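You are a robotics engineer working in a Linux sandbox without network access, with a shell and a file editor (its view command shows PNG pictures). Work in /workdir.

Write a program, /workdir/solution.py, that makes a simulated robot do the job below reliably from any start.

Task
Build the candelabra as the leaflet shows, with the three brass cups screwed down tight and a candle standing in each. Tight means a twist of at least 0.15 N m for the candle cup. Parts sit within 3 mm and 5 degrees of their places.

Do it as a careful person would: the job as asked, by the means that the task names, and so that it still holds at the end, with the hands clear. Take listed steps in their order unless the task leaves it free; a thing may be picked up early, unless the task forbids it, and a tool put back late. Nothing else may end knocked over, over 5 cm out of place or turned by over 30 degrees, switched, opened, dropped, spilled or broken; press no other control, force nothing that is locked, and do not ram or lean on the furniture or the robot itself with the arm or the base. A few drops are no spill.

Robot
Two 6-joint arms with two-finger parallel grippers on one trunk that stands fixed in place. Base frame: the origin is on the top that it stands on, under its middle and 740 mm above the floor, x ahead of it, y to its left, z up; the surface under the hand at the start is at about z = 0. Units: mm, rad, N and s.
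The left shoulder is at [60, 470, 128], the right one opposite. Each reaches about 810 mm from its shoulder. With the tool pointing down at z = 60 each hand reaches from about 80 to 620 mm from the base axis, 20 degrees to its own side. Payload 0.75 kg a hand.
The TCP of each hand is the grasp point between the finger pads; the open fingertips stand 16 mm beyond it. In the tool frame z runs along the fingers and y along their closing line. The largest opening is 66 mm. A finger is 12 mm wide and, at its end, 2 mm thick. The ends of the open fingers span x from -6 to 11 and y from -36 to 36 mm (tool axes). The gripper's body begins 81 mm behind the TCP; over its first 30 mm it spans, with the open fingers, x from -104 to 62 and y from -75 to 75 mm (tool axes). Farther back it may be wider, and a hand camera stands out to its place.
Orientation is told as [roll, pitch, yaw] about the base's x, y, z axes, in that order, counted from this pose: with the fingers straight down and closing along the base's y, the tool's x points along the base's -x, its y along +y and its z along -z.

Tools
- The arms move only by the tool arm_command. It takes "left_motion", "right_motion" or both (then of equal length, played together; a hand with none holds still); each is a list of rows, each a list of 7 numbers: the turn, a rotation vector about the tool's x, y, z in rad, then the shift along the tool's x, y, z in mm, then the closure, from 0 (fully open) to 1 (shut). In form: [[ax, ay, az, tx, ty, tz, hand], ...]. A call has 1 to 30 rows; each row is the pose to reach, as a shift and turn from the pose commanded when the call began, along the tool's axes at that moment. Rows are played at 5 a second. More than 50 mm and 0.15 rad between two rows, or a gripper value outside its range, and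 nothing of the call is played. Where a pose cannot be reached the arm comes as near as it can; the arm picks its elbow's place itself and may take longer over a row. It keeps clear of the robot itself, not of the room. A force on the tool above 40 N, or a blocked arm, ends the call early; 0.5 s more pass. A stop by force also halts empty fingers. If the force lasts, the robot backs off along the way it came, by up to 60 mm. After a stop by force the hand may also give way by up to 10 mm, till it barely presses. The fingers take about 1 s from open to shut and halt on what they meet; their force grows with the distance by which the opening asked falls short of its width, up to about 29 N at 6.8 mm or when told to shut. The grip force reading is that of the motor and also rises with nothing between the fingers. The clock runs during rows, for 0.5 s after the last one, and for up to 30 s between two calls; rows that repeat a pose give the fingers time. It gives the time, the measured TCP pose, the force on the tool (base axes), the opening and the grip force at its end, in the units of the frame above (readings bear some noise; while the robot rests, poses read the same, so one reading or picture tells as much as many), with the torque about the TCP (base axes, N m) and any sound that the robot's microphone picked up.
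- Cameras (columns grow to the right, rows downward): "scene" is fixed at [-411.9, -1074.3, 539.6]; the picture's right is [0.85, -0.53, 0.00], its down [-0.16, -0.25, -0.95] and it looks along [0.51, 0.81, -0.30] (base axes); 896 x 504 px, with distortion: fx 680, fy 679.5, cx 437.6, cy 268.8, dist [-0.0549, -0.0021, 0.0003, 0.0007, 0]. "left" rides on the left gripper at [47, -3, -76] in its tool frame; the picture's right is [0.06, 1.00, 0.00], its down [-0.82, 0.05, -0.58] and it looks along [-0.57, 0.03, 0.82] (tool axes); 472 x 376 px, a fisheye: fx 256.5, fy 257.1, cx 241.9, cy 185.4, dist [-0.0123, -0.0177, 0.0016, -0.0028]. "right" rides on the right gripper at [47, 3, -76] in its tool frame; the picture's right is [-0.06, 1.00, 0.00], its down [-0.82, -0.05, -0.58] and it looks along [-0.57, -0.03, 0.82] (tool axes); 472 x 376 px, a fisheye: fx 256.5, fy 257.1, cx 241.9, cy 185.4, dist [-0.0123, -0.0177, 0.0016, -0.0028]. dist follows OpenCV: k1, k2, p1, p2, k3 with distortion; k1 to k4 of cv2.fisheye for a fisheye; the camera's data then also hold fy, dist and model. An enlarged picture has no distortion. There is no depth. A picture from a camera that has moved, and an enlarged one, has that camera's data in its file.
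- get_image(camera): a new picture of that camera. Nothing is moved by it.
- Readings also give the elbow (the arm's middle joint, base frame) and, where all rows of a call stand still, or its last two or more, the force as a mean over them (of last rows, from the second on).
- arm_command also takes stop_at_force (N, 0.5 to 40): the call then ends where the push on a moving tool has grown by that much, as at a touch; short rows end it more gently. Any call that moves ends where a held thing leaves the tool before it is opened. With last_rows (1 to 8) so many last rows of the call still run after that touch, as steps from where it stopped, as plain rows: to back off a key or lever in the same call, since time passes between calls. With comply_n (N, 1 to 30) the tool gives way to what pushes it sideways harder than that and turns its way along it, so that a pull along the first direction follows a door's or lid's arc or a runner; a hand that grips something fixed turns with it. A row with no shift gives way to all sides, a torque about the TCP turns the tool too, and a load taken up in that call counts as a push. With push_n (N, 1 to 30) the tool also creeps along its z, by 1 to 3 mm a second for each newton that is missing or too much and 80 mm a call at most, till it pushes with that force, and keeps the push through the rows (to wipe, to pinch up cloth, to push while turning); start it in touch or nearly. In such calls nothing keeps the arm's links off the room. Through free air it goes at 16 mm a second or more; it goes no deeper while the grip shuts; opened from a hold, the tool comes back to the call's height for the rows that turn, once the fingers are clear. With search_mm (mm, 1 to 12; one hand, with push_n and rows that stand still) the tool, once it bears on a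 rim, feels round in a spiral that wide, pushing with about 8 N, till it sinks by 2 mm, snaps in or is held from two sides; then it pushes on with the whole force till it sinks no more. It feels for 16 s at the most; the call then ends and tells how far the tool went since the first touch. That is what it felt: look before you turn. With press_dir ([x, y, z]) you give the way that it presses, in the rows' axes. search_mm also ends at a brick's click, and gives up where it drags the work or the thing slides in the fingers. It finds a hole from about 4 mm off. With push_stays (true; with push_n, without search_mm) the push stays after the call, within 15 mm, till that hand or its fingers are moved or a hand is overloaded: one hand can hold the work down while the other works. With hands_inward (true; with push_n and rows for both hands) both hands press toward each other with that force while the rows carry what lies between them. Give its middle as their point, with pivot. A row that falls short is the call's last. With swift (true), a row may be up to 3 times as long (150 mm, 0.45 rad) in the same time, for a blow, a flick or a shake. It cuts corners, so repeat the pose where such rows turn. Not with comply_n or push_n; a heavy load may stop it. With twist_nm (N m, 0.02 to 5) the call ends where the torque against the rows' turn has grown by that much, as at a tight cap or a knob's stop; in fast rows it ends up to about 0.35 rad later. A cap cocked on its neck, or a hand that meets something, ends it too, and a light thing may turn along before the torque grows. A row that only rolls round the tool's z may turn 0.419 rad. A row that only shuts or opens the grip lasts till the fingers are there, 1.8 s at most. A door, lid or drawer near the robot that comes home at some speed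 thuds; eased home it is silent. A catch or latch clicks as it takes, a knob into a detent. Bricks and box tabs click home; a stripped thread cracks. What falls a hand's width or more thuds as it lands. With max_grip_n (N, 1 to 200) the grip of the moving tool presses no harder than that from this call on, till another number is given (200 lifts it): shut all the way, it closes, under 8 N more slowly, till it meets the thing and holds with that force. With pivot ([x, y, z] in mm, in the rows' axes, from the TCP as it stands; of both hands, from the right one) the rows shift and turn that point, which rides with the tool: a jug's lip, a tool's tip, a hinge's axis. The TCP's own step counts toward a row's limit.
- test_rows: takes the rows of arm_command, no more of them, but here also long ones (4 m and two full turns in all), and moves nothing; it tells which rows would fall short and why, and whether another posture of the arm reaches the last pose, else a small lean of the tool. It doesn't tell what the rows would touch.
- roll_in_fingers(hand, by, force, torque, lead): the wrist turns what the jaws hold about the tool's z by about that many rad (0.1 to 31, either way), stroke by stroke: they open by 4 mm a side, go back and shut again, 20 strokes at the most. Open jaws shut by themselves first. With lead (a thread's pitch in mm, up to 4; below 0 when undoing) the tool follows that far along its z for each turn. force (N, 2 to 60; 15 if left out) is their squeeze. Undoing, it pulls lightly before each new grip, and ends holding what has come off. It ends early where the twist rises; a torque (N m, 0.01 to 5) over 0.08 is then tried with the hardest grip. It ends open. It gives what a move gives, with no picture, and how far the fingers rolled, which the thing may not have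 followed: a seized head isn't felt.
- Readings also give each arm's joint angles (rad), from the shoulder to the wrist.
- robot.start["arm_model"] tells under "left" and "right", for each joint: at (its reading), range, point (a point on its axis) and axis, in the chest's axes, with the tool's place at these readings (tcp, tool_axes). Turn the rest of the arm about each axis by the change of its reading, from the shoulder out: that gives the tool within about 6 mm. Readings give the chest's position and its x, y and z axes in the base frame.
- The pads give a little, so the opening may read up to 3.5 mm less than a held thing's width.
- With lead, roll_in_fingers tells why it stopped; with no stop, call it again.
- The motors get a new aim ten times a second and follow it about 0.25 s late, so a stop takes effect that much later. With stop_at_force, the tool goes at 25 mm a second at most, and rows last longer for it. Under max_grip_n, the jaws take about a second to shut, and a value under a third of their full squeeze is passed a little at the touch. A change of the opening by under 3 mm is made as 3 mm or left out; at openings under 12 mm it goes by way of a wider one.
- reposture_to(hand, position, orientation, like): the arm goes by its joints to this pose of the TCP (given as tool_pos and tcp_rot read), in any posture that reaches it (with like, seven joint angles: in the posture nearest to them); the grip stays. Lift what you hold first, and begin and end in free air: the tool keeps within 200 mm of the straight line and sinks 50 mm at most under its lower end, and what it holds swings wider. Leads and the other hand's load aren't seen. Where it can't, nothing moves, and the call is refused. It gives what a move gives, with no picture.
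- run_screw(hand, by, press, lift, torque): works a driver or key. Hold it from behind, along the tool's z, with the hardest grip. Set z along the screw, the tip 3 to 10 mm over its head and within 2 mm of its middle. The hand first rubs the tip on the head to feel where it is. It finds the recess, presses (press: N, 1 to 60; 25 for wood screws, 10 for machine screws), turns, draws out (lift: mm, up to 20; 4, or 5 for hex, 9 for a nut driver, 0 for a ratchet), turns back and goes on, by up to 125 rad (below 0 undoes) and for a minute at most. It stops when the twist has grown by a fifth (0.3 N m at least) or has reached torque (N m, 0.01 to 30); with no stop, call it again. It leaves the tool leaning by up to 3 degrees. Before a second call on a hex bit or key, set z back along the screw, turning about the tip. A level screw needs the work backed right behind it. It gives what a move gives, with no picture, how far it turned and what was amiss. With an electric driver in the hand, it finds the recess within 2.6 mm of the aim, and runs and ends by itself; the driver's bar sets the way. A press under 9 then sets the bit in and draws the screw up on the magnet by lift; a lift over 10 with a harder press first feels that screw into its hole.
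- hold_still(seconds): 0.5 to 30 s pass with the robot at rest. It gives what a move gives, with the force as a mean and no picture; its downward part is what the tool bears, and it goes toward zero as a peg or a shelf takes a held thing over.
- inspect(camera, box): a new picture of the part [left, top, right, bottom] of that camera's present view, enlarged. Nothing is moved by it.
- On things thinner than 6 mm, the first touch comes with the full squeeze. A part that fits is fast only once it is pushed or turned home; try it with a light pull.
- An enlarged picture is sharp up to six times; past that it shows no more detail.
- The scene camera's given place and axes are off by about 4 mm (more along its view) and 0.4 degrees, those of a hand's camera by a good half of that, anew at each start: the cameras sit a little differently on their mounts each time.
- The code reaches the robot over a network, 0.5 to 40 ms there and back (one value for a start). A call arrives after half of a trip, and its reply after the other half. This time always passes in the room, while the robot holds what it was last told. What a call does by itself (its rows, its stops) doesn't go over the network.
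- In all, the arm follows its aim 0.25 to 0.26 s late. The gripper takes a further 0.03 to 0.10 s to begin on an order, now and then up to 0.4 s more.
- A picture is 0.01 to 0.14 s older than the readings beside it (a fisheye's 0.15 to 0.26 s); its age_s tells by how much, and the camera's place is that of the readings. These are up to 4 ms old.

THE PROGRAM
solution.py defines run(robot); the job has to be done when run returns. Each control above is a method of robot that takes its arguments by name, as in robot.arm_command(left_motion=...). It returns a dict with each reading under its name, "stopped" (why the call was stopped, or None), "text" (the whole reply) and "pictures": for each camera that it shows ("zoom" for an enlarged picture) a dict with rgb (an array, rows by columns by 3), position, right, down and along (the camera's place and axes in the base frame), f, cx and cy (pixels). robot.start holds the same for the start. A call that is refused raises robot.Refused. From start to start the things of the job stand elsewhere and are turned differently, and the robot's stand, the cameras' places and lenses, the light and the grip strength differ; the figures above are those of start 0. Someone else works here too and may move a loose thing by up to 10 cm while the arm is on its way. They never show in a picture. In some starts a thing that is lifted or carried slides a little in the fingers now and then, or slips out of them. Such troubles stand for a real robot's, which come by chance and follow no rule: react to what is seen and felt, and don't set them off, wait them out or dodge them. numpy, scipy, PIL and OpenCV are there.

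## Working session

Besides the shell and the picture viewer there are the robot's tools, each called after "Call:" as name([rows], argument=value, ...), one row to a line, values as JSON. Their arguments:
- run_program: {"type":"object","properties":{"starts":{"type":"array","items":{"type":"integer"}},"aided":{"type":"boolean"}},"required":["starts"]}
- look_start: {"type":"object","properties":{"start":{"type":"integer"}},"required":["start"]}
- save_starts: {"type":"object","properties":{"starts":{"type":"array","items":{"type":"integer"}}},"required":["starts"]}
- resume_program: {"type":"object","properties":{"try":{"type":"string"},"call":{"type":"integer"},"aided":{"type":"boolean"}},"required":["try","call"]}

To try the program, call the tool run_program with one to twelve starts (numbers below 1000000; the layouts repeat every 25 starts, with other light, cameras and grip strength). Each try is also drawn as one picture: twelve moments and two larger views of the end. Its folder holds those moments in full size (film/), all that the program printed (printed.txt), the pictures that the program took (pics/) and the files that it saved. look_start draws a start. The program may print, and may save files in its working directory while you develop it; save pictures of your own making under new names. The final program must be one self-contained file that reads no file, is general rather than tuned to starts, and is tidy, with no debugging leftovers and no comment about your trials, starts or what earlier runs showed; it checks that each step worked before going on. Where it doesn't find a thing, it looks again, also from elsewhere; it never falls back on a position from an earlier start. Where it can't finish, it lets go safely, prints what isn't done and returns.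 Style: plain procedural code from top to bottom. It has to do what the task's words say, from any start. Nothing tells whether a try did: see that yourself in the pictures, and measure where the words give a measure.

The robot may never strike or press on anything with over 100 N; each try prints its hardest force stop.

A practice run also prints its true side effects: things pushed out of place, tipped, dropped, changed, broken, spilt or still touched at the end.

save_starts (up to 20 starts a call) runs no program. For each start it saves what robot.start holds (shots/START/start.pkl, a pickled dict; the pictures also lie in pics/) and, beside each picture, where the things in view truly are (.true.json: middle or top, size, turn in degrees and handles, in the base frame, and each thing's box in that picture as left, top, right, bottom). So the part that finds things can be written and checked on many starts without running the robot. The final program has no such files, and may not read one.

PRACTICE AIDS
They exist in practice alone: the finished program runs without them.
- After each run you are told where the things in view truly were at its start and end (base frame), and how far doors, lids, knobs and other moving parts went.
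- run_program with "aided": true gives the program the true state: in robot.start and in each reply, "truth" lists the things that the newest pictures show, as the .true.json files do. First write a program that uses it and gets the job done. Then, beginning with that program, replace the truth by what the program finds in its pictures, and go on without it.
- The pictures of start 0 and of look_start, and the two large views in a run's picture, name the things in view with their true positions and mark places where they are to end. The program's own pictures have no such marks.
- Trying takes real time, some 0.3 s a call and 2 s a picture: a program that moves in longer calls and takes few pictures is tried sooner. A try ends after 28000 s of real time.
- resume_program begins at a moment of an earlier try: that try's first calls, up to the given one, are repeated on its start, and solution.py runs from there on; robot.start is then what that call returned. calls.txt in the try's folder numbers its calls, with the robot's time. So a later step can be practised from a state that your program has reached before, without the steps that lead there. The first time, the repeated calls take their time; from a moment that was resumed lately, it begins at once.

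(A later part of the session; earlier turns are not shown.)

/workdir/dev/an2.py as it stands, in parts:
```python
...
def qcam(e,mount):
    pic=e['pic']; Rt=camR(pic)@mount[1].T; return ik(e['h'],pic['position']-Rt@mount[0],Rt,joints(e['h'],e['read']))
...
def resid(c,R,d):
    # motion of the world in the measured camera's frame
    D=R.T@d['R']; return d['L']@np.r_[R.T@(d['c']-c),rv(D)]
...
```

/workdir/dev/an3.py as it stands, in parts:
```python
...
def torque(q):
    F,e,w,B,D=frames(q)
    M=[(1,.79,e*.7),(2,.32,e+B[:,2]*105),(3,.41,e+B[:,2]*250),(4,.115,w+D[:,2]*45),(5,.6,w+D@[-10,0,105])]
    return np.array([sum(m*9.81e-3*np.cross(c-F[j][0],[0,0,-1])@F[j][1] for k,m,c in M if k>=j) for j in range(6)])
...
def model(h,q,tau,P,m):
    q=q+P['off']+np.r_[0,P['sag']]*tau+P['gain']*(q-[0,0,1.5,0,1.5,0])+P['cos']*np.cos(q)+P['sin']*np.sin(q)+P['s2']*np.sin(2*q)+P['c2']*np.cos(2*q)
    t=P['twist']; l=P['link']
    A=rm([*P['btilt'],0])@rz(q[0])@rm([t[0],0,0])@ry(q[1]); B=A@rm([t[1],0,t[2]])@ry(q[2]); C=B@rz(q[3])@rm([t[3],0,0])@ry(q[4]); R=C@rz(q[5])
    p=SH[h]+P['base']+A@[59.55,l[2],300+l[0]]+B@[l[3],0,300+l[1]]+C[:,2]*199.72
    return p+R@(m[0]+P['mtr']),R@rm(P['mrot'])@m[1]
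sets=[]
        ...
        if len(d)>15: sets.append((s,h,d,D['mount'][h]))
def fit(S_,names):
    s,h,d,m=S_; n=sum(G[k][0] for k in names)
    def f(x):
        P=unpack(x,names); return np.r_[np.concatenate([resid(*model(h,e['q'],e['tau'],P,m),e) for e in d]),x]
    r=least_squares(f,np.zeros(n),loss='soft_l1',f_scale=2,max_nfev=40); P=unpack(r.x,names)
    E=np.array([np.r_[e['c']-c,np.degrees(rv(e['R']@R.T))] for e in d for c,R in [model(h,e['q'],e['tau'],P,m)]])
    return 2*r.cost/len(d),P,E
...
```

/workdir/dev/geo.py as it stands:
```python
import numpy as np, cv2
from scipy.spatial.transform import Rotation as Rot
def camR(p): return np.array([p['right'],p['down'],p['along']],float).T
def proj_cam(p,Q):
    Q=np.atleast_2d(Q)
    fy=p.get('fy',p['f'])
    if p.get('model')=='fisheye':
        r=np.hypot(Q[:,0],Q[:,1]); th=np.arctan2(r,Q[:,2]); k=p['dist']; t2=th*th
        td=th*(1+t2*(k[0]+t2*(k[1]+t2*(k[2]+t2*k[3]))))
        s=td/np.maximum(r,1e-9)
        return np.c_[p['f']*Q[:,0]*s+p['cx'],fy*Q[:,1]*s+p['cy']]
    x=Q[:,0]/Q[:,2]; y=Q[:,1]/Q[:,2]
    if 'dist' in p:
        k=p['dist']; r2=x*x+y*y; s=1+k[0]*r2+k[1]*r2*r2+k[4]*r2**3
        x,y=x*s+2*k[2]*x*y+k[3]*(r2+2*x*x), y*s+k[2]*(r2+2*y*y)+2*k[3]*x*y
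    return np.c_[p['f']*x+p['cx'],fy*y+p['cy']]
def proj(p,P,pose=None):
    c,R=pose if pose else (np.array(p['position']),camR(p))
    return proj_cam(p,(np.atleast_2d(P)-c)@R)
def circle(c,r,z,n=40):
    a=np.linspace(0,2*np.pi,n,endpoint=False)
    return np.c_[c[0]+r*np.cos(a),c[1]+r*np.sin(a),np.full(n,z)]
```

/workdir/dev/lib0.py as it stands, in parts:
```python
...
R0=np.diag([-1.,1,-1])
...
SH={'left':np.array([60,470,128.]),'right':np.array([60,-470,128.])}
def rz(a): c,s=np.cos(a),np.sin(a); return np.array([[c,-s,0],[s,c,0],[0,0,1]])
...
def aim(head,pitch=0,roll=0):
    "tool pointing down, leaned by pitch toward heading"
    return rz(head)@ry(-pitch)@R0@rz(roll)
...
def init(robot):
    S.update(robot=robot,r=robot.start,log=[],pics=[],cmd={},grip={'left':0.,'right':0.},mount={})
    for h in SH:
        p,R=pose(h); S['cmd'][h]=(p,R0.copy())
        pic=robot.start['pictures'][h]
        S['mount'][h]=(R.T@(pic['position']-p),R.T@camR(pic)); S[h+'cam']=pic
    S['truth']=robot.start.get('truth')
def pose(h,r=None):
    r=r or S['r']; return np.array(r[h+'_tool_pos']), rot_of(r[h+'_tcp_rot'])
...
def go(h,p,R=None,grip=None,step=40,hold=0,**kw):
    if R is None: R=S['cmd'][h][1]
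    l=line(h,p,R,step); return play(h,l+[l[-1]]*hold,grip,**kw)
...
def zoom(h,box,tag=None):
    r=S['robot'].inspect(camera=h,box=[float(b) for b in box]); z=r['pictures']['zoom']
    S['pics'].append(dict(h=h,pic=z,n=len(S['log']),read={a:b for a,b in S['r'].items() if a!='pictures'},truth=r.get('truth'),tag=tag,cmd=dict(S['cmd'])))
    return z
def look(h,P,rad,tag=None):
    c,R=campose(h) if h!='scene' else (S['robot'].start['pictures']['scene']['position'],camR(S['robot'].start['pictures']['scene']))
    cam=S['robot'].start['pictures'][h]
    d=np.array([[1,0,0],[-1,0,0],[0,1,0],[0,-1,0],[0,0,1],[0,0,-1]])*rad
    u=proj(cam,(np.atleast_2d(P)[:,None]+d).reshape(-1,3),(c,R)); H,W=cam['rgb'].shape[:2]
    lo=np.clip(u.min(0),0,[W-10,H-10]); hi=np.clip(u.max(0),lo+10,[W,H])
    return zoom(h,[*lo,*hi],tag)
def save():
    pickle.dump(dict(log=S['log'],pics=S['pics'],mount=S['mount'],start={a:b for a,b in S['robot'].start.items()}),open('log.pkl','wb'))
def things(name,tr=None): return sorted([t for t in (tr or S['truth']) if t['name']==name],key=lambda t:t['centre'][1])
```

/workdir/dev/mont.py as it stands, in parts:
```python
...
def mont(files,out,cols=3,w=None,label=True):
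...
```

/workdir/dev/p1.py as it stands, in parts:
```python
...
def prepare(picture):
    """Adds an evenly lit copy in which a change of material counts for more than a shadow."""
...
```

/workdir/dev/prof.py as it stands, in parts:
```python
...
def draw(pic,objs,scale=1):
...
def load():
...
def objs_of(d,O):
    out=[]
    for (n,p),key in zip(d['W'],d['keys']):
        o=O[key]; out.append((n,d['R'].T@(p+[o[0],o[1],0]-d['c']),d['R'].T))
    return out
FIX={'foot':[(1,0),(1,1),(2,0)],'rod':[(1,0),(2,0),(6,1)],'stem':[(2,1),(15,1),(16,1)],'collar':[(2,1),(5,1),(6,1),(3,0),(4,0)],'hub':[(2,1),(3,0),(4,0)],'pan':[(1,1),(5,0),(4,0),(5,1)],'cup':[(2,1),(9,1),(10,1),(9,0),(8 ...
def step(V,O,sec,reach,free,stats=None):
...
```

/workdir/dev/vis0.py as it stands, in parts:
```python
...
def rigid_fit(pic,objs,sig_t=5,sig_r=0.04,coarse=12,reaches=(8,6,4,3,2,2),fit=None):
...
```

```bash
cd /workdir; cat > /tmp/a.py <<'E'
import sys; sys.path.insert(0,'/workdir/dev')
import prof, an2, vis0; from prof import *; from lib0 import *
from scipy.optimize import least_squares
V,O,sec=load(); V=[d for d in V if not d.get('side')]
L=pickle.load(open('runs/008_start3/log.pkl','rb')); ims=[]
for h in SH:
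    m=L['mount'][h]; data=[d for d in V if d['s']==3 and d['h']==h and d['ql']>.6]
    x=least_squares(lambda x:np.r_[np.concatenate([an2.resid(*an2.model(h,d['q'],x,m),d) for d in data]),x/([.04]*9+[4]*3)],np.zeros(12),loss='soft_l1',f_scale=2).x
    for i,e in enumerate(L['pics']):
        if e['h']!=h: continue
        q=an2.qcam(e,m); c,R=an2.model(h,q,x,m); W=data[0]['W']; pic=e['pic']
        objs=[(n,R.T@(p-c),R.T) for n,p in W]
        o2,ql=vis0.rigid_fit(pic,objs,coarse=14,sig_t=8,sig_r=.02,reaches=(20,14,10,8,6,4,3))
        Rt=o2[0][2].T; ct=W[0][1]-Rt@o2[0][1]; print(i,ql,ct-c)
        V.append(dict(data[0],c=ct,R=Rt,pic={k:pic[k] for k in('rgb','f','cx','cy')},side=True,i=i))
S=[d for d in V if d.get('side')]
sec['cup']=np.array([(3.4,9,0,0,0),(3.4,0,0,0,0),(9,0,1,1,1),(9,2,0,1,1),(7.5,5,0,1,1),(7.5,9,0,1,1),(14,12.5,1,1,1),(14,31,0,1,1),(15,32.5,1,1,1),(15,36,1,0,1),(12.7,36,1,0,1),(11,34,1,0,1),(11,15,1,0,1),(0,15,0,0,0),(0,9,0,0,0)],float)
for r in(10,8,6,5,4,3): step(S,O,sec,r,0)
pickle.dump((V,O,sec),open('dev/prof.pkl','wb'))
mont([draw(prepare(dict(d['pic'])),objs_of(d,O))[::-1,::-1].copy() for d in S if d['i'] in(3,4,5,7,8,9,11,13,14,15,16,17)],'/tmp/m.png',4)
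E
python3 /tmp/a.py
```

```text
15 0.5109756097560976 [ 0.35 -5.36  8.77]
16 0.6138763197586727 [-1.91 -3.63  6.28]
17 0.7555555555555555 [ 3.47 -4.31 -0.92]
0 0.7130325814536341 [ 5.21 -1.11 13.11]
1 0.7615262321144675 [ 5.13 -1.4   9.3 ]
2 0.56353591160221 [ 4.75 -2.11  8.35]
3 0.7058823529411765 [ 5.67 -2.1   8.62]
4 0.8105022831050228 [ 4.26 -2.22  6.6 ]
5 0.8314917127071824 [ 5.45 -3.77  4.46]
6 0.4991922455573506 [ 4.24 -2.18 13.85]
7 0.7290715372907154 [ 4.98 -1.31  9.75]
8 0.6795865633074936 [ 5.41 -1.65  9.82]
9 0.6889460154241646 [ 4.4  -3.2   6.88]
10 0.5328571428571428 [-5.25  4.44 -4.58]
11 0.8628571428571429 [-4.63 -1.1  -2.96]
12 0.3723849372384937 [ 1.97 -1.29  7.66]
13 0.3355119825708061 [  5.08 -12.74   2.51]
14 0.6739356178608515 [-0.17 -1.09 -0.74]
10 0 quality [0.31 0.55 0.61 0.68]
8 0 quality [0.37 0.55 0.63 0.68]
6 0 quality [0.42 0.58 0.64 0.69]
5 0 quality [0.43 0.59 0.65 0.7 ]
4 0 quality [0.42 0.59 0.65 0.69]
3 0 quality [0.44 0.58 0.63 0.68]
```

View /tmp/m.png

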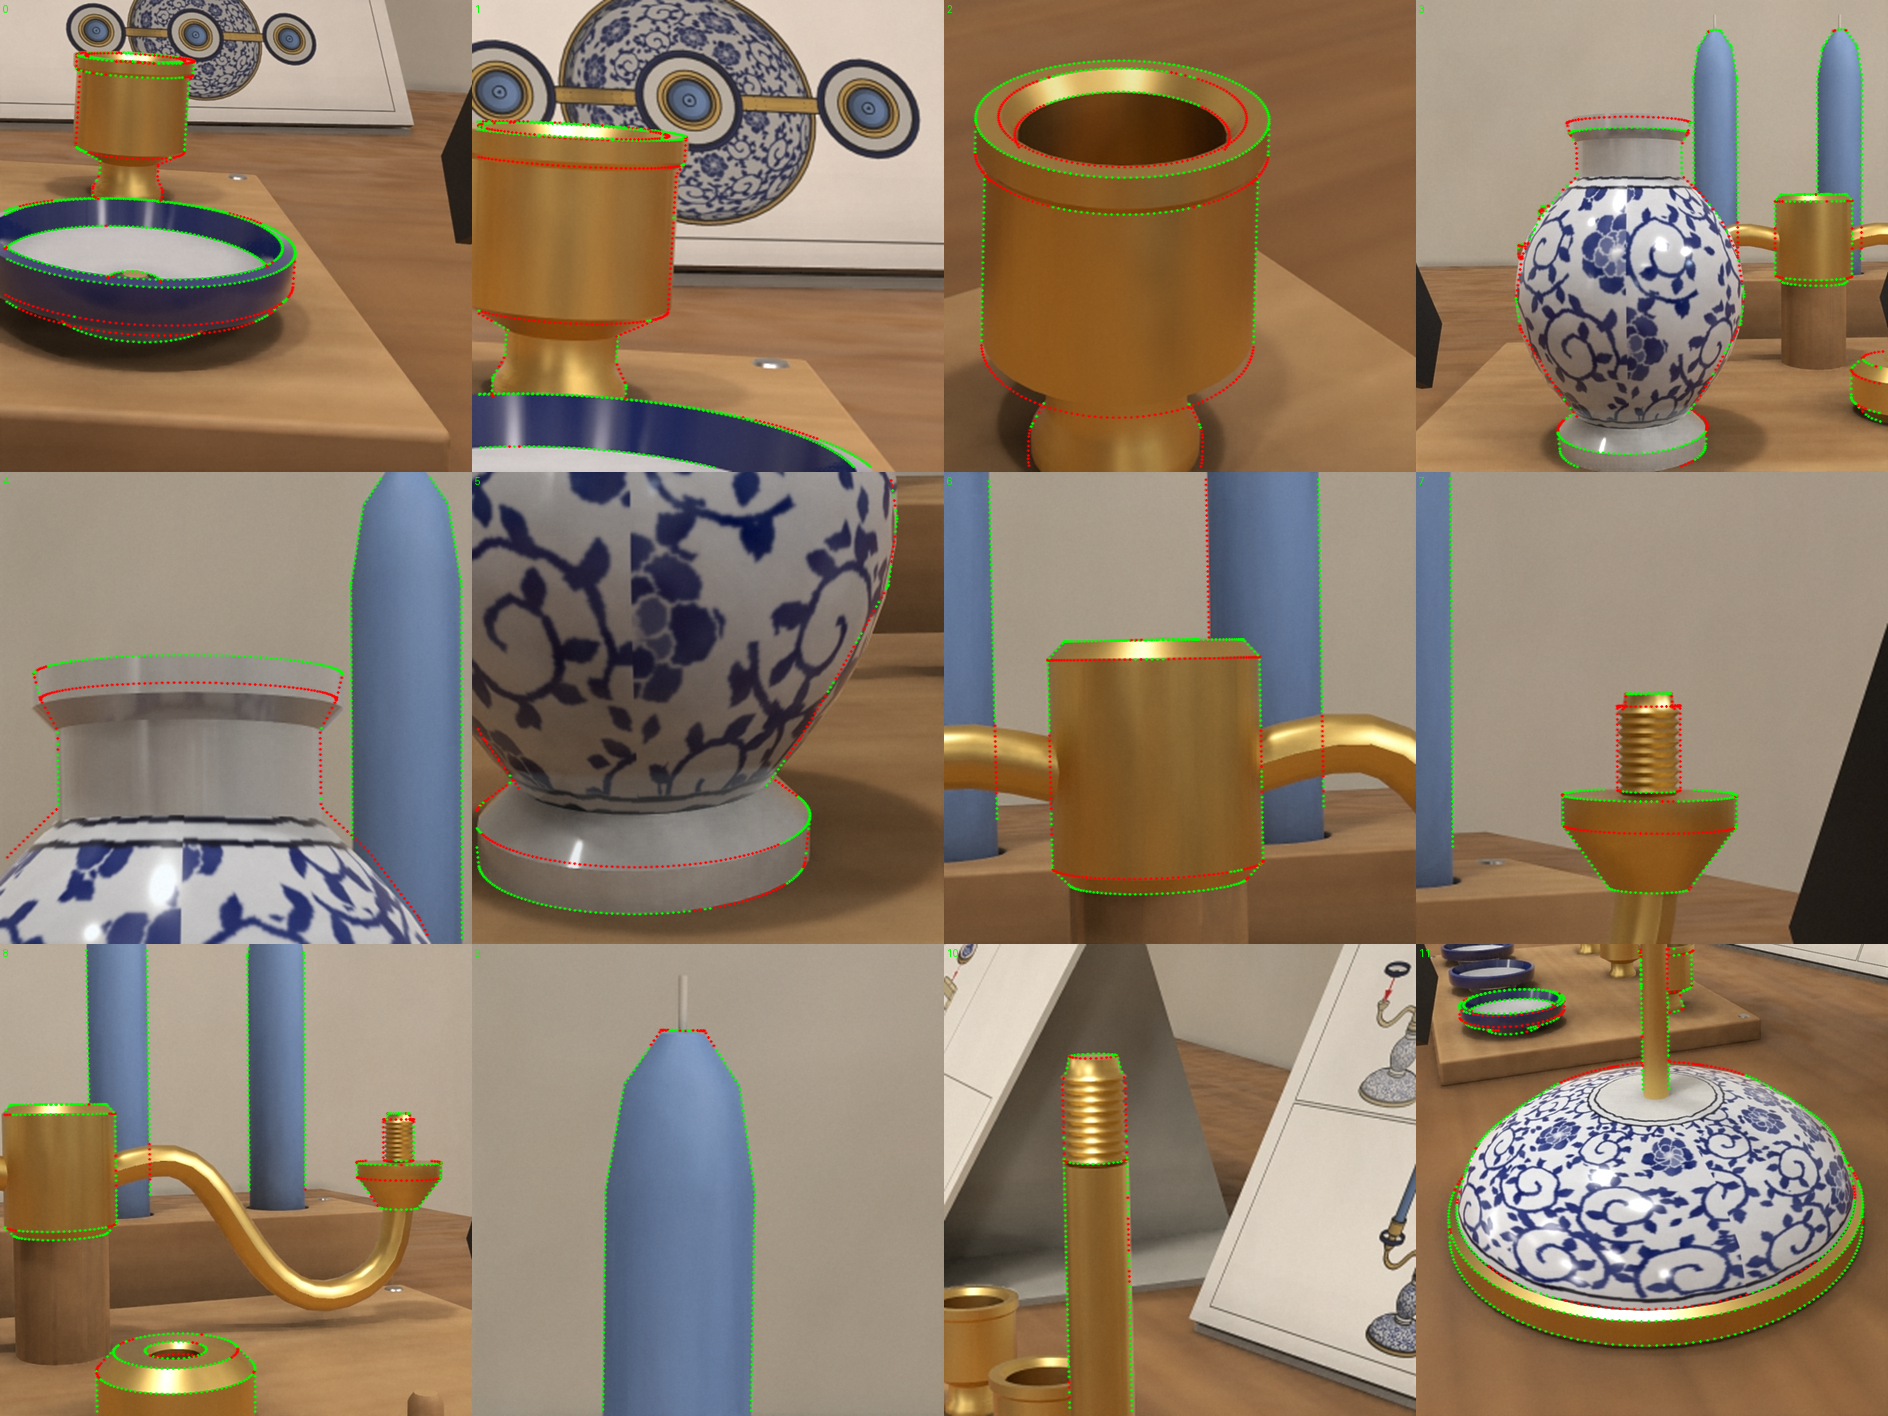

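```bash
cd /workdir; cat > /tmp/a.py <<'E'
import sys; sys.path.insert(0,'/workdir/dev')
import prof; from prof import *
V,O,sec=load()
d=[d for d in V if d.get('side') and d['i']==9][0]; p=d['pic']; hub=[w for n,w in d['W'] if n=='hub'][0]
for u,v in[(120,1168),(158,1160),(195,1175),(228,1215),(258,1258),(290,1288),(322,1296),(358,1280),(385,1250),(398,1210)]:
    x,y=471-u,471-(v-944); r=d['R']@[(x-p['cx'])/p['f'],(y-p['cy'])/p['f'],1]; P=d['c']+r*(hub[0]-d['c'][0])/r[0]-hub; print(P[1:],end=' ')
print()
def S(k,rows): sec[k]=np.array(rows,float)
S('stem',[(4.8,2,0,0,0),(5.5,0,0,0,0),(17,0,1,1,2),(17,4,1,1,2),(13,8,0,2,4),(17.5,13.5,0,2,4),(21.5,20,0,2,4),(24.8,28,0,2,4),(26,36,0,2,4),(24.6,45,0,2,4),(21,52,0,2,4),(16.3,57.5,0,2,4),(12,61,0,1,2),(12,69,0,1,2),(14,72,1,1,2),(14,75,1,0,2),(5.5,75,1,0,0),(4.8,73,0,0,0)])
S('stud',[(0,-12,0,0,0),(5,-12,1,1,1),(11,-4,1,1,1),(11,0,1,0,1),(3.7,0,1,1,1),(3.7,11,0,1,1),(2.9,13,1,0,1),(0,13,0,0,0)])
S('rod',[(0,34.4,0,0,0),(4,34.4,1,1,1),(4,152.7,1,0,1),(3.75,152.8,0,1,1),(3.75,164,0,1,1),(2.9,166,1,0,1),(0,166,0,0,0)]); FIX['rod']=[(1,0),(2,0),(5,1),(3,1)]
S('foot',[(0,0,0,0,0),(62,0,1,1,1),(62,5.8,1,1,1),(59.8,7.1,2,2,4),(58,13,0,2,4),(55,17.6,0,2,4),(48.5,23.4,0,2,4),(39.8,28.5,0,2,4),(30,32,0,2,4),(18,34.4,0,0,2),(4,34.4,0,0,0),(0,34.4,0,0,0)])
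sec['cup'][6,1]=13.5; sec['cup'][8,1]=33; sec['cup'][7,1]=32; FIX['cup']+=[(6,0),(7,0),(7,1)]; FIX['stem']+=[(12,0),(13,0),(2,0),(3,0),(14,0),(15,0)]; FIX['hub']+=[(5,1),(6,1)]; FIX['pan']+=[(6,1)]; sec['pan'][6,1]=13; sec['hub'][5:7,1]=30;FIX['stud']=[(3,1),(4,1),(6,1),(2,0),(3,0)]
Sd=[d for d in V if d.get('side')]
for r in(10,8,6,5,4): step(Sd,O,sec,r,0)
for r in(6,5,4,3,3,2,2): st={}; step(V+[dict(d) for d in Sd]*0,O,sec,r,1,st)
pickle.dump((V,O,sec),open('dev/prof.pkl','wb'))
for k in sec:
    f=lambda key: f'{np.mean(st[key]):.2f}'[1:] if len(st.get(key,[]))>20 else '-'
    print(k,' '.join(f"({r[0]:.1f},{r[1]:.1f})[{f((k,i,False))} {f((k,i,True))}]" for i,r in enumerate(sec[k])))
print([round(d['ql'],2) for d in Sd])
E
python3 /tmp/a.py | tail -n +1 | grep -v "^[0-9]* . quality"
```

```text
[-14.53  14.72] [-23.96  16.37] [-33.32  12.4 ] [-41.85   2.07] [-49.81  -9.28] [-58.59 -17.63] [-67.65 -20.43] [-78.16 -16.99] [-86.25  -9.5 ] [-90.2    1.05] 
foot (0.0,0.0)[- -] (62.0,0.0)[.69 .93] (62.0,5.9)[.75 -] (59.8,7.2)[.85 .89] (57.9,13.1)[.87 .85] (56.0,17.4)[.94 .00] (48.2,23.4)[.98 -] (40.1,28.2)[.90 -] (29.9,31.8)[- -] (18.0,34.4)[- -] (4.0,34.4)[- -] (0.0,34.4)[- -]
rod (0.0,34.4)[- -] (4.0,33.8)[- .96] (4.0,153.0)[.59 -] (4.0,152.8)[- .85] (4.0,162.8)[.85 .61] (3.0,166.0)[.50 -] (0.0,166.0)[- -]
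stem (4.8,2.0)[- -] (5.5,0.0)[- -] (17.0,-0.0)[.85 .95] (17.0,4.0)[.91 .88] (13.0,7.9)[- .37] (17.5,13.3)[.15 .30] (21.7,19.8)[.08 .54] (25.1,28.2)[.83 .83] (26.1,35.5)[.77 .82] (24.8,44.6)[.89 .84] (21.4,52.0)[.71 .69] (16.3,57.8)[- .28] (12.0,61.3)[- .81] (12.0,69.6)[- .23] (14.0,71.9)[.56 .93] (14.0,75.0)[.96 -] (5.9,75.0)[.66 -] (4.8,73.0)[- -]
collar (4.6,1.2)[- -] (5.8,0.0)[- -] (10.8,0.0)[- -] (14.0,3.3)[.89 .00] (14.0,11.0)[.91 .91] (11.0,14.0)[.92 -] (5.5,14.0)[.87 -] (4.9,11.7)[.50 -]
hub (4.6,1.2)[- -] (5.8,0.0)[- -] (11.0,-0.0)[.98 .96] (13.0,2.0)[.80 .72] (13.0,27.9)[.82 .00] (11.0,30.0)[.93 -] (5.4,30.0)[.75 -] (4.8,28.0)[.73 -]
stud (0.0,-12.0)[- -] (5.0,-12.1)[.59 .70] (11.0,-3.9)[.57 .95] (11.0,-0.0)[.86 -] (3.8,0.0)[.52 .45] (4.0,11.4)[.61 .75] (2.9,13.0)[.82 -] (0.0,13.0)[- -]
pan (4.6,0.0)[- -] (13.3,-0.0)[.91 -] (13.9,2.4)[- -] (24.6,5.8)[.66 .56] (26.0,7.5)[.47 .97] (26.0,13.0)[.95 -] (23.9,13.0)[.85 -] (22.4,8.4)[.82 -] (13.0,5.0)[- -] (4.4,5.4)[.98 -]
cup (3.4,9.0)[- -] (3.4,0.0)[- -] (8.8,-0.0)[.68 .37] (8.7,2.6)[.24 -] (7.7,5.0)[- -] (7.7,9.1)[- .26] (14.0,11.8)[.87 .72] (14.0,32.0)[- -] (15.0,33.1)[.40 .45] (15.0,36.0)[.50 -] (12.7,36.0)[.85 -] (11.0,34.0)[.83 -] (11.0,15.1)[.77 -] (0.0,15.0)[- -] (0.0,9.0)[- -]
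candle (0.0,0.0)[- -] (9.5,0.0)[- -] (10.5,1.5)[- .95] (10.5,117.3)[.88 .91] (8.0,132.6)[.94 .94] (2.9,140.0)[.52 -] (0.0,140.0)[- -]
[np.float64(0.48), np.float64(0.51), np.float64(0.58), np.float64(0.83), np.float64(0.8), np.float64(0.71), np.float64(0.77), np.float64(0.86), np.float64(0.79), np.float64(0.87), np.float64(0.8), np.float64(0.72), np.float64(0.81), np.float64(0.88), np.float64(0.92), np.float64(0.35), np.float64(0.66), np.float64(0.78)]
```

```bash
cd /workdir; python3 - <<'E'
import re
s=open('dev/an3.py').read()
a=s.index('sets=[]'); b=s.index('def fit(')
s=s[:a]+'''sets=[]
V,O,sec=pickle.load(open('dev/prof.pkl','rb'))
for s in(3,15,22,10):
    mount=pickle.load(open(f'dev/an2_{s}.pkl','rb'))['mount']
    for h in SH:
        d=[x for x in V if x['s']==s and x['h']==h and x['ql']>.68 and not x.get('side')]
        for x in d:
            x['tau']=torque(x['q']); I=np.linalg.inv(np.linalg.inv(x['I']*.1+np.eye(6)*1e-6)+np.diag([.3**2]*3+[.001**2]*3)); x['L']=np.linalg.cholesky(I).T
        if len(d)>15: sets.append((s,h,d,mount[h]))
print([(s,h,len(d)) for s,h,d,m in sets])
'''+s[b:]
open('dev/an3.py','w').write(s)
E
time python3 dev/an3.py "[[],['sag'],['sag','gain'],['sag','cos','sin'],['sag','link'],['sag','base','btilt'],['sag','twist'],['sag','s2','c2'],['sag','gain','link','base','btilt','twist']]"
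```

```text
[(3, 'left', 26), (3, 'right', 26), (15, 'left', 28), (15, 'right', 26), (22, 'left', 27), (22, 'right', 26), (10, 'left', 26)]
[] [8.23 6.12 4.82 1.56 3.66 2.44 3.11] rms [1.19 1.46 1.75 0.21 0.23 0.13]
['sag'] [8.13 4.7  4.49 1.3  3.32 2.08 2.7 ] rms [1.27 1.45 1.68 0.21 0.23 0.12]
['sag', 'gain'] [4.13 2.04 3.25 0.84 2.41 0.95 1.97] rms [1.04 1.36 1.68 0.21 0.22 0.14]
['sag', 'cos', 'sin'] [3.57 1.49 3.05 0.77 2.18 0.8  1.79] rms [1.   1.31 1.69 0.21 0.22 0.14]
['sag', 'link'] [3.91 2.46 3.5  0.82 2.99 1.26 1.99] rms [1.05 1.34 1.64 0.19 0.21 0.11]
['sag', 'base', 'btilt'] [1.8  0.45 2.52 0.49 1.85 0.44 1.25] rms [1.04 1.27 1.63 0.19 0.23 0.11]
['sag', 'twist'] [7.61 4.39 3.79 1.14 2.81 1.78 1.94] rms [1.19 1.51 1.67 0.22 0.22 0.16]
['sag', 's2', 'c2'] [3.42 1.75 3.04 0.81 2.11 0.86 1.77] rms [0.98 1.29 1.68 0.21 0.22 0.14]
['sag', 'gain', 'link', 'base', 'btilt', 'twist'] [1.63 0.37 2.36 0.41 1.64 0.4  1.18] rms [1.01 1.25 1.61 0.19 0.22 0.11]
real	1m29.348s
user	1m27.846s
sys	0m0.250s
```

```bash
cd /workdir; python3 dev/an3.py "[['sag','base'],['sag','btilt']]" | tail -2; python3 dev/an3.py "[['sag','base','btilt']]" v; cat > /tmp/a.py <<'E'
import sys; sys.path.insert(0,'/workdir/dev')
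from an3 import *
S_=sets[2]; c,P,E=fit(S_,['off','mrot','mtr','sag','base','btilt'])
for e,r in zip(S_[2],E): print(e['i'],round(e['ql'],2),e['q'],r,round(np.sum(resid(*model('left',e['q'],e['tau'],P,S_[3]),e)**2),1))
E
python3 /tmp/a.py
```

```text
['sag', 'base'] [1.91 0.65 2.55 0.5  1.89 0.44 1.38] rms [1.05 1.27 1.63 0.19 0.22 0.11]
['sag', 'btilt'] [8.   4.55 4.36 1.29 3.19 2.04 2.62] rms [1.4  1.5  1.67 0.22 0.25 0.12]
[(3, 'left', 26), (3, 'right', 26), (15, 'left', 28), (15, 'right', 26), (22, 'left', 27), (22, 'right', 26), (10, 'left', 26)]
['sag', 'base', 'btilt'] [1.8  0.45 2.52 0.49 1.85 0.44 1.25] rms [1.04 1.27 1.63 0.19 0.23 0.11]
off
[[ -7.82  -2.04 -10.47  33.71 -11.37  16.52]
 [  0.75   2.71   8.53   4.64  17.43 -40.99]
 [-25.98  -4.37  -3.65  72.6   -0.12 -17.42]
 [ -4.53  -1.24   0.02  16.85   0.36  15.76]
 [-10.08  -2.55  -1.01  33.89   3.38 -12.33]
 [  0.77  -0.6    3.33   0.88  11.39   5.23]
 [-23.61  -1.49  -8.26  64.71   8.6  -26.22]]
mrot
[[-1.63 -1.5  -0.13]
 [-0.73  3.18 -0.34]
 [-4.09  0.9  -0.69]
 [ 2.13  1.29  0.56]
 [ 1.24  0.74 -0.56]
 [-1.1   0.15 -0.12]
 [-5.43  2.19 -0.01]]
mtr
[[ 0.54  2.2   2.21]
 [-0.23 -1.25 -0.14]
 [ 0.98  2.49  0.11]
 [ 1.58 -1.69 -2.96]
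 [ 2.3   1.99  1.65]
 [-2.06  1.02 -1.65]
 [-0.47 -2.15  0.53]]
sag
[[ 0.45  0.7   2.76 -0.36 -0.21]
 [-0.1  -1.25 -2.13 -3.81 -0.05]
 [ 0.42 -0.25  5.14 -0.28  0.31]
 [-0.05  1.62  1.55  0.15 -0.2 ]
 [ 0.24  1.31  0.09 -0.41 -0.34]
 [-0.02 -0.02  1.32 -1.77 -0.03]
 [ 0.34  1.28  0.81  0.05 -0.26]]
base
[[-4.53 -3.43  0.07]
 [ 5.22 -0.24 -0.97]
 [-0.83 -3.21 -0.34]
 [ 1.88 -1.13  0.64]
 [ 1.74 -1.83  1.25]
 [ 2.98  0.35 -0.24]
 [ 1.18 -2.36  0.23]]
btilt
[[ 2.38  4.14]
 [-2.25 -3.54]
 [ 2.48  3.28]
 [ 0.63 -0.63]
 [ 2.4   2.32]
 [-0.05 -0.13]
 [ 5.29  1.28]]
[(3, 'left', 26), (3, 'right', 26), (15, 'left', 28), (15, 'right', 26), (22, 'left', 27), (22, 'right', 26), (10, 'left', 26)]
0 0.83 [-0.54 -0.51  1.96  0.08  1.54 -1.39] [ 0.87 -1.21 -0.02  0.24  0.12  0.06] 0.6
1 0.81 [-0.45 -0.5   1.99 -0.04  1.47  0.89] [ 0.63  0.18  0.06 -0.04  0.11  0.02] 0.1
2 0.82 [-0.84 -0.69  2.27  0.3   1.3  -0.72] [ 1.18 -0.33  0.79  0.08  0.26  0.02] 0.6
3 0.82 [-0.68 -0.64  2.2   0.19  1.34 -0.88] [ 1.34 -0.76  0.58  0.14  0.31  0.04] 0.4
4 0.8 [-0.51 -0.63  2.11  0.04  1.41 -0.15] [ 1.21 -0.32  0.26  0.08  0.25  0.02] 0.3
5 0.79 [-0.58 -0.    1.65  0.08  1.69 -0.8 ] [ 0.28  0.04 -0.2   0.07  0.12  0.01] 1.0
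6 0.8 [-0.7  -0.61  1.98  0.16  1.57 -0.99] [ 1.4  -0.61  0.58  0.1   0.24  0.04] 0.2
7 0.79 [-0.52 -0.83  2.27 -0.04  1.31  0.34] [ 0.98 -0.15  0.46 -0.05  0.21 -0.01] 1.2
8 0.84 [-0.53 -0.13  1.62  0.03  1.76 -0.32] [ 0.83 -0.06 -0.29  0.05  0.15  0.02] 0.3
9 0.8 [-0.47 -0.22  1.82  0.    1.58 -0.01] [ 0.7  -0.06 -0.08  0.02  0.2   0.02] 0.5
10 0.8 [-0.42 -0.52  1.92 -0.09  1.58  0.58] [ 0.09  0.4  -0.12 -0.15  0.04 -0.01] 1.1
11 0.82 [-0.61 -0.85  2.17  0.1   1.43 -0.16] [ 1.37 -0.6   1.    0.11  0.27  0.06] 0.5
12 0.94 [-1.06  0.21  1.26  0.02  1.62  1.07] [ 6.43 -0.87 -2.2   0.11  1.27 -0.02] 1.0
13 0.94 [-1.03  0.39  1.07  0.    1.7   0.25] [ 4.74 -2.62 -2.1   0.48  0.98 -0.04] 0.5
14 0.89 [-0.67 -0.78  2.27 -0.36  0.92  0.38] [-1.43  4.6   0.69 -0.43 -0.07  0.03] 0.8
15 0.91 [-0.75 -0.4   2.18 -0.44  0.75  0.82] [ 0.05  0.3  -0.18 -0.06  0.1  -0.03] 0.6
16 0.98 [-0.89  0.19  1.03 -0.1   1.76 -0.81] [ 4.55 -0.61 -1.96  0.08  0.69 -0.01] 0.7
17 0.96 [-1.09 -0.02  1.42  0.1   1.48  0.76] [ 0.42 -0.09 -1.1  -0.05  0.07 -0.12] 0.9
18 0.92 [-0.53 -0.35  1.95 -0.58  1.19  0.87] [ 0.02 -0.26 -0.43 -0.04  0.07 -0.05] 0.7
19 0.75 [-0.98  0.53  0.75 -0.02  1.93  0.51] [-4.13  2.19  9.57 -0.71 -1.21 -0.17] 16.6
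20 0.74 [-0.83 -0.06  1.76 -0.3   1.12  0.83] [-2.56 -2.03  7.15  0.94 -0.94  0.37] 9.8
21 0.88 [-1.29 -0.18  1.56  0.3   1.42 -0.86] [ 0.29 -0.23  0.67  0.09  0.15 -0.09] 0.9
22 0.97 [-1.05  0.28  0.9   0.08  1.87  0.32] [-0.24  0.59 -1.37 -0.12  0.01 -0.19] 0.9
23 0.99 [-0.98  0.37  0.78 -0.02  1.92 -0.74] [-1.01  1.81 -1.29 -0.29 -0.12 -0.13] 1.7
24 0.74 [-0.93  0.05  1.55 -0.09  1.29  0.62] [-1.51 -1.    8.42  0.32 -0.7   0.03] 14.9
25 0.7 [-1.02  0.06  1.17  0.07  1.68  0.53] [-0.01  0.26  6.08  0.17 -0.16 -0.03] 5.4
26 0.74 [-0.64 -0.35  1.85 -0.44  1.3   1.12] [ 1.7   8.38  5.75 -0.52  0.15  0.11] 15.6
27 0.87 [-0.59 -0.34  2.17 -0.77  0.85  1.03] [ 0.58  2.12 -0.   -0.37  0.1  -0.03] 0.3
```

```bash
cd /workdir
cat > solution.py <<'E'
import sys; sys.path.insert(0,'/workdir/dev')
from lib0 import *
def show(tag,h='left'):
    r=S['r']; print(tag,r[h+'_tool_pos'],'cmd',S['cmd'][h][0],'F',r[h+'_ft_force'],r[h+'_torque'],'gap',r[h+'_finger_gap'],r[h+'_grip_force'])
def run(robot):
    init(robot)
    try:
        foot=np.array(things('candelabra foot')[0]['centre']); x,y=foot[:2]
        go('right',[280,-170,260],R0)
        go('left',[x,y,260],R0,hold=2); 
        go('left',[x,y,140],step=15,hold=3); e=pose('left')[0]-[x,y,140]; go('left',np.array([x,y,140])-e,hold=3); show('down')
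        time.sleep(.6); zoom('left',[0,0,472,376]); zoom('left',[150,100,330,280]); zoom('left',[200,150,280,230])
        go('left',S['cmd']['left'][0],grip=1.,hold=7); show('shut'); p=S['cmd']['left'][0]
        time.sleep(.6); zoom('left',[100,60,380,340])
        for k in range(1,9): go('left',p+[0,0,4*k],hold=2); show('lift')
        go('left',[200,30,p[2]+32],rz(1.0)@R0,step=15,hold=2); show('moved')
        for k in range(1,9): go('left',[200,30,p[2]+32-4*k],hold=2); show('lower')
        go('left',S['cmd']['left'][0],grip=0.,hold=7); go('left',[200,30,290])
        go('left',[280,200,300],R0)
        go('left',[300,130,310],aim(-np.pi/2,.9))
        for yaw in(0,np.pi/2):
            go('right',[300,-100,215],rz(yaw)@R0,hold=3); time.sleep(.6); look('left',[300,-100,310],135); print(pose('right'))
    finally: save()
E
```

```text
(no output)
```

Call:
run_program(starts=[3], aided=true)

```text
start 3: the program ran to its end; ended at 47 s after 34 calls; force stops 0; side effects: none; picture: runs/010_start3/film.png
truly, at the start (base frame, mm): candelabra foot middle [268.0, 102.0, 83.0], turned -89.0 degrees; china stem middle [245.0, -250.0, 50.0], turned 180.0 degrees; brass collar middle [264.0, -322.0, 19.0], turned 175.0 degrees; brass arm middle [320.0, -310.0, 42.0], turned -90.0 degrees; drip pan middle [248.0, 435.0, 19.0], turned 180.0 degrees; dinner candle middle [415.0, -285.0, 78.0], turned 180.0 degrees; drip pan middle [248.0, 350.0, 19.0], turned 180.0 degrees; dinner candle middle [415.0, -345.0, 78.0], turned 180.0 degrees; drip pan middle [248.0, 265.0, 19.0], turned 180.0 degrees; dinner candle middle [415.0, -405.0, 78.0], turned 180.0 degrees; candle cup middle [332.0, 435.0, 30.0], turned 180.0 degrees; candle cup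 middle [332.0, 350.0, 30.0], turned 180.0 degrees; candle cup middle [332.0, 265.0, 30.0], turned 180.0 degrees; leaflet middle [588.0, 347.0, 133.0], turned -75.0 degrees
truly, at the end (base frame, mm): candelabra foot middle [200.0, 25.0, 83.0], turned -31.0 degrees; china stem middle [245.0, -250.0, 50.0], turned 180.0 degrees; brass collar middle [264.0, -322.0, 19.0], turned 175.0 degrees; brass arm middle [320.0, -310.0, 42.0], turned -90.0 degrees; drip pan middle [248.0, 435.0, 19.0], turned 180.0 degrees; dinner candle middle [415.0, -285.0, 78.0], turned 180.0 degrees; drip pan middle [248.0, 350.0, 19.0], turned 180.0 degrees; dinner candle middle [415.0, -345.0, 78.0], turned 180.0 degrees; drip pan middle [248.0, 265.0, 19.0], turned 180.0 degrees; dinner candle middle [415.0, -405.0, 78.0], turned 180.0 degrees; candle cup middle [332.0, 435.0, 30.0], turned 180.0 degrees; candle cup middle [332.0, 350.0, 30.0], turned 180.0 degrees; candle cup middle [332.0, 265.0, 30.0], turned 180.0 degrees; leaflet middle [588.0, 347.0, 133.0], turned -75.0 degrees
down [267.9, 102.4, 139.4] cmd [268.6 100.9 135. ] F [0.7, -0.1, 3.2] [0.2, 0.18, 0.0] gap 65.9 0.0
shut [269.4, 105.1, 137.0] cmd [268.6 100.9 135. ] F [0.2, 1.8, 3.8] [-0.07, -0.06, -0.01] gap 7.4 33.2
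lift [269.2, 105.4, 136.8] cmd [268.6 100.9 139. ] F [-2.0, 5.6, -4.4] [-0.28, -0.22, 0.01] gap 7.4 32.8
lift [267.4, 105.8, 136.6] cmd [268.6 100.9 143. ] F [-5.1, 9.6, -10.4] [-0.29, -0.19, -0.01] gap 7.4 33.0
lift [266.1, 105.9, 139.4] cmd [268.6 100.9 147. ] F [-4.6, 9.5, -11.6] [-0.22, -0.17, 0.0] gap 7.4 33.1
lift [266.1, 106.2, 141.1] cmd [268.6 100.9 151. ] F [-4.3, 7.3, -11.2] [-0.26, -0.17, 0.0] gap 7.4 32.7
lift [266.0, 105.8, 145.3] cmd [268.6 100.9 155. ] F [-3.6, 6.5, -11.1] [-0.25, -0.21, 0.0] gap 7.4 32.6
lift [266.2, 105.5, 147.8] cmd [268.6 100.9 159. ] F [-3.4, 7.0, -12.6] [-0.25, -0.19, 0.02] gap 7.4 33.1
lift [266.2, 105.4, 151.6] cmd [268.6 100.9 163. ] F [-2.2, 4.6, -12.0] [-0.25, -0.19, 0.01] gap 7.4 32.8
lift [266.3, 105.1, 154.8] cmd [268.6 100.9 167. ] F [-3.0, 4.3, -13.1] [-0.25, -0.15, -0.01] gap 7.4 32.9
moved [197.9, 34.4, 158.8] cmd [200.  30. 167.] F [-4.8, 12.8, -11.1] [-0.25, 0.01, -0.01] gap 7.4 33.4
lower [198.3, 33.4, 158.4] cmd [200.  30. 163.] F [0.3, 1.9, -4.8] [0.26, 0.2, 0.0] gap 7.4 32.7
lower [198.6, 33.2, 154.6] cmd [200.  30. 159.] F [-1.1, 1.6, -5.0] [0.12, 0.19, -0.01] gap 7.4 33.0
lower [198.4, 33.1, 151.6] cmd [200.  30. 155.] F [0.0, 0.0, -3.1] [0.25, 0.22, -0.01] gap 7.4 33.2
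lower [198.6, 33.0, 146.9] cmd [200.  30. 151.] F [-0.2, 0.0, -4.4] [0.31, 0.19, 0.05] gap 7.4 33.7
lower [198.7, 33.2, 143.6] cmd [200.  30. 147.] F [-0.1, -0.1, -3.2] [0.27, 0.2, 0.0] gap 7.4 32.6
lower [198.7, 33.4, 139.5] cmd [200.  30. 143.] F [0.2, -0.5, -3.7] [0.24, 0.14, 0.0] gap 7.4 32.5
lower [199.5, 33.2, 136.5] cmd [200.  30. 139.] F [1.1, -2.4, 0.3] [0.4, 0.24, -0.03] gap 7.4 32.6
lower [200.5, 32.4, 135.7] cmd [200.  30. 135.] F [1.4, -3.3, 5.3] [0.41, 0.15, -0.02] gap 7.8 32.8
(array([ 299.3, -103.3,  217.1]), array([[-1.  , -0.01, -0.01],
       [-0.  ,  1.  , -0.02],
       [ 0.01, -0.02, -1.  ]]))
(array([ 298.8, -101.1,  216.5]), array([[-0.  , -1.  , -0.01],
       [-1.  ,  0.  , -0.02],
       [ 0.02,  0.01, -1.  ]]))
```

```bash
cd /workdir; cat > /tmp/a.py <<'E'
import sys; sys.path.insert(0,'/workdir/dev')
import pickle,cv2,numpy as np; from mont import mont
L=pickle.load(open('runs/010_start3/log.pkl','rb')); P=[e['pic'] for e in L['pics']]
for a,b in((0,1),(1,2)):
    A,B=P[a],P[b]; s=A['f']/B['f']
    M=np.array([[s,0,A['cx']-s*B['cx']],[0,s,A['cy']-s*B['cy']]])
    g=lambda p:cv2.cvtColor(p['rgb'],cv2.COLOR_RGB2GRAY).astype(np.float32)
    W=cv2.warpAffine(g(A),M,(472,472),flags=cv2.INTER_CUBIC|cv2.WARP_INVERSE_MAP,borderMode=cv2.BORDER_REPLICATE)
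    cc,T=cv2.findTransformECC(cv2.GaussianBlur(g(B),(0,0),2),W,np.eye(2,3,dtype=np.float32),cv2.MOTION_TRANSLATION,(3,100,1e-6),None,1)
    print(a,b,1/s,cc,T[:,2],'expected if centre is -0.5:',0.5*(1/s-1), np.array(A['position'])-B['position'],A['cx'],A['cy'],B['cx'],B['cy'])
for i in(4,5): print(P[i]['f'],P[i]['cx'],P[i]['cy'],P[i]['position'])
mont([P[0]['rgb'],P[3]['rgb'],P[4]['rgb'][::-1,::-1].copy(),P[5]['rgb'][::-1,::-1].copy()],'/tmp/m.png',4)
print(L['start']['chest position'],L['start']['text'][:200])
E
python3 /tmp/a.py
```

```text
0 1 5.547272727272728 0.9742020854006394 [-1.4053379 -1.9095609] expected if centre is -0.5: 2.273636363636364 [0. 0. 0.] 235.8 235.8 241.2 222.4
1 2 2.4321533923303833 0.9918501561468794 [-0.01240856 -0.26289716] expected if centre is -0.5: 0.7160766961651917 [0.  0.  0.1] 241.2 222.4 247.0 208.3
518.5 253.7 218.7 [296.4 219.7 322.7]
517.6 253.5 216.8 [296.4 219.8 322.2]
[0.1, 0.0, 128.0] t: 0.0
left_tool_pos: [309.9, 169.9, 287.1]
left_tcp_rot: [0.012, 0.009, -0.004]
left_ft_force: [0.1, -0.5, 0.1]
left_torque: [-0.03, -0.01, 0.03]
left_finger_gap: 65.9
left_grip_force: 0.1
left_joint
```

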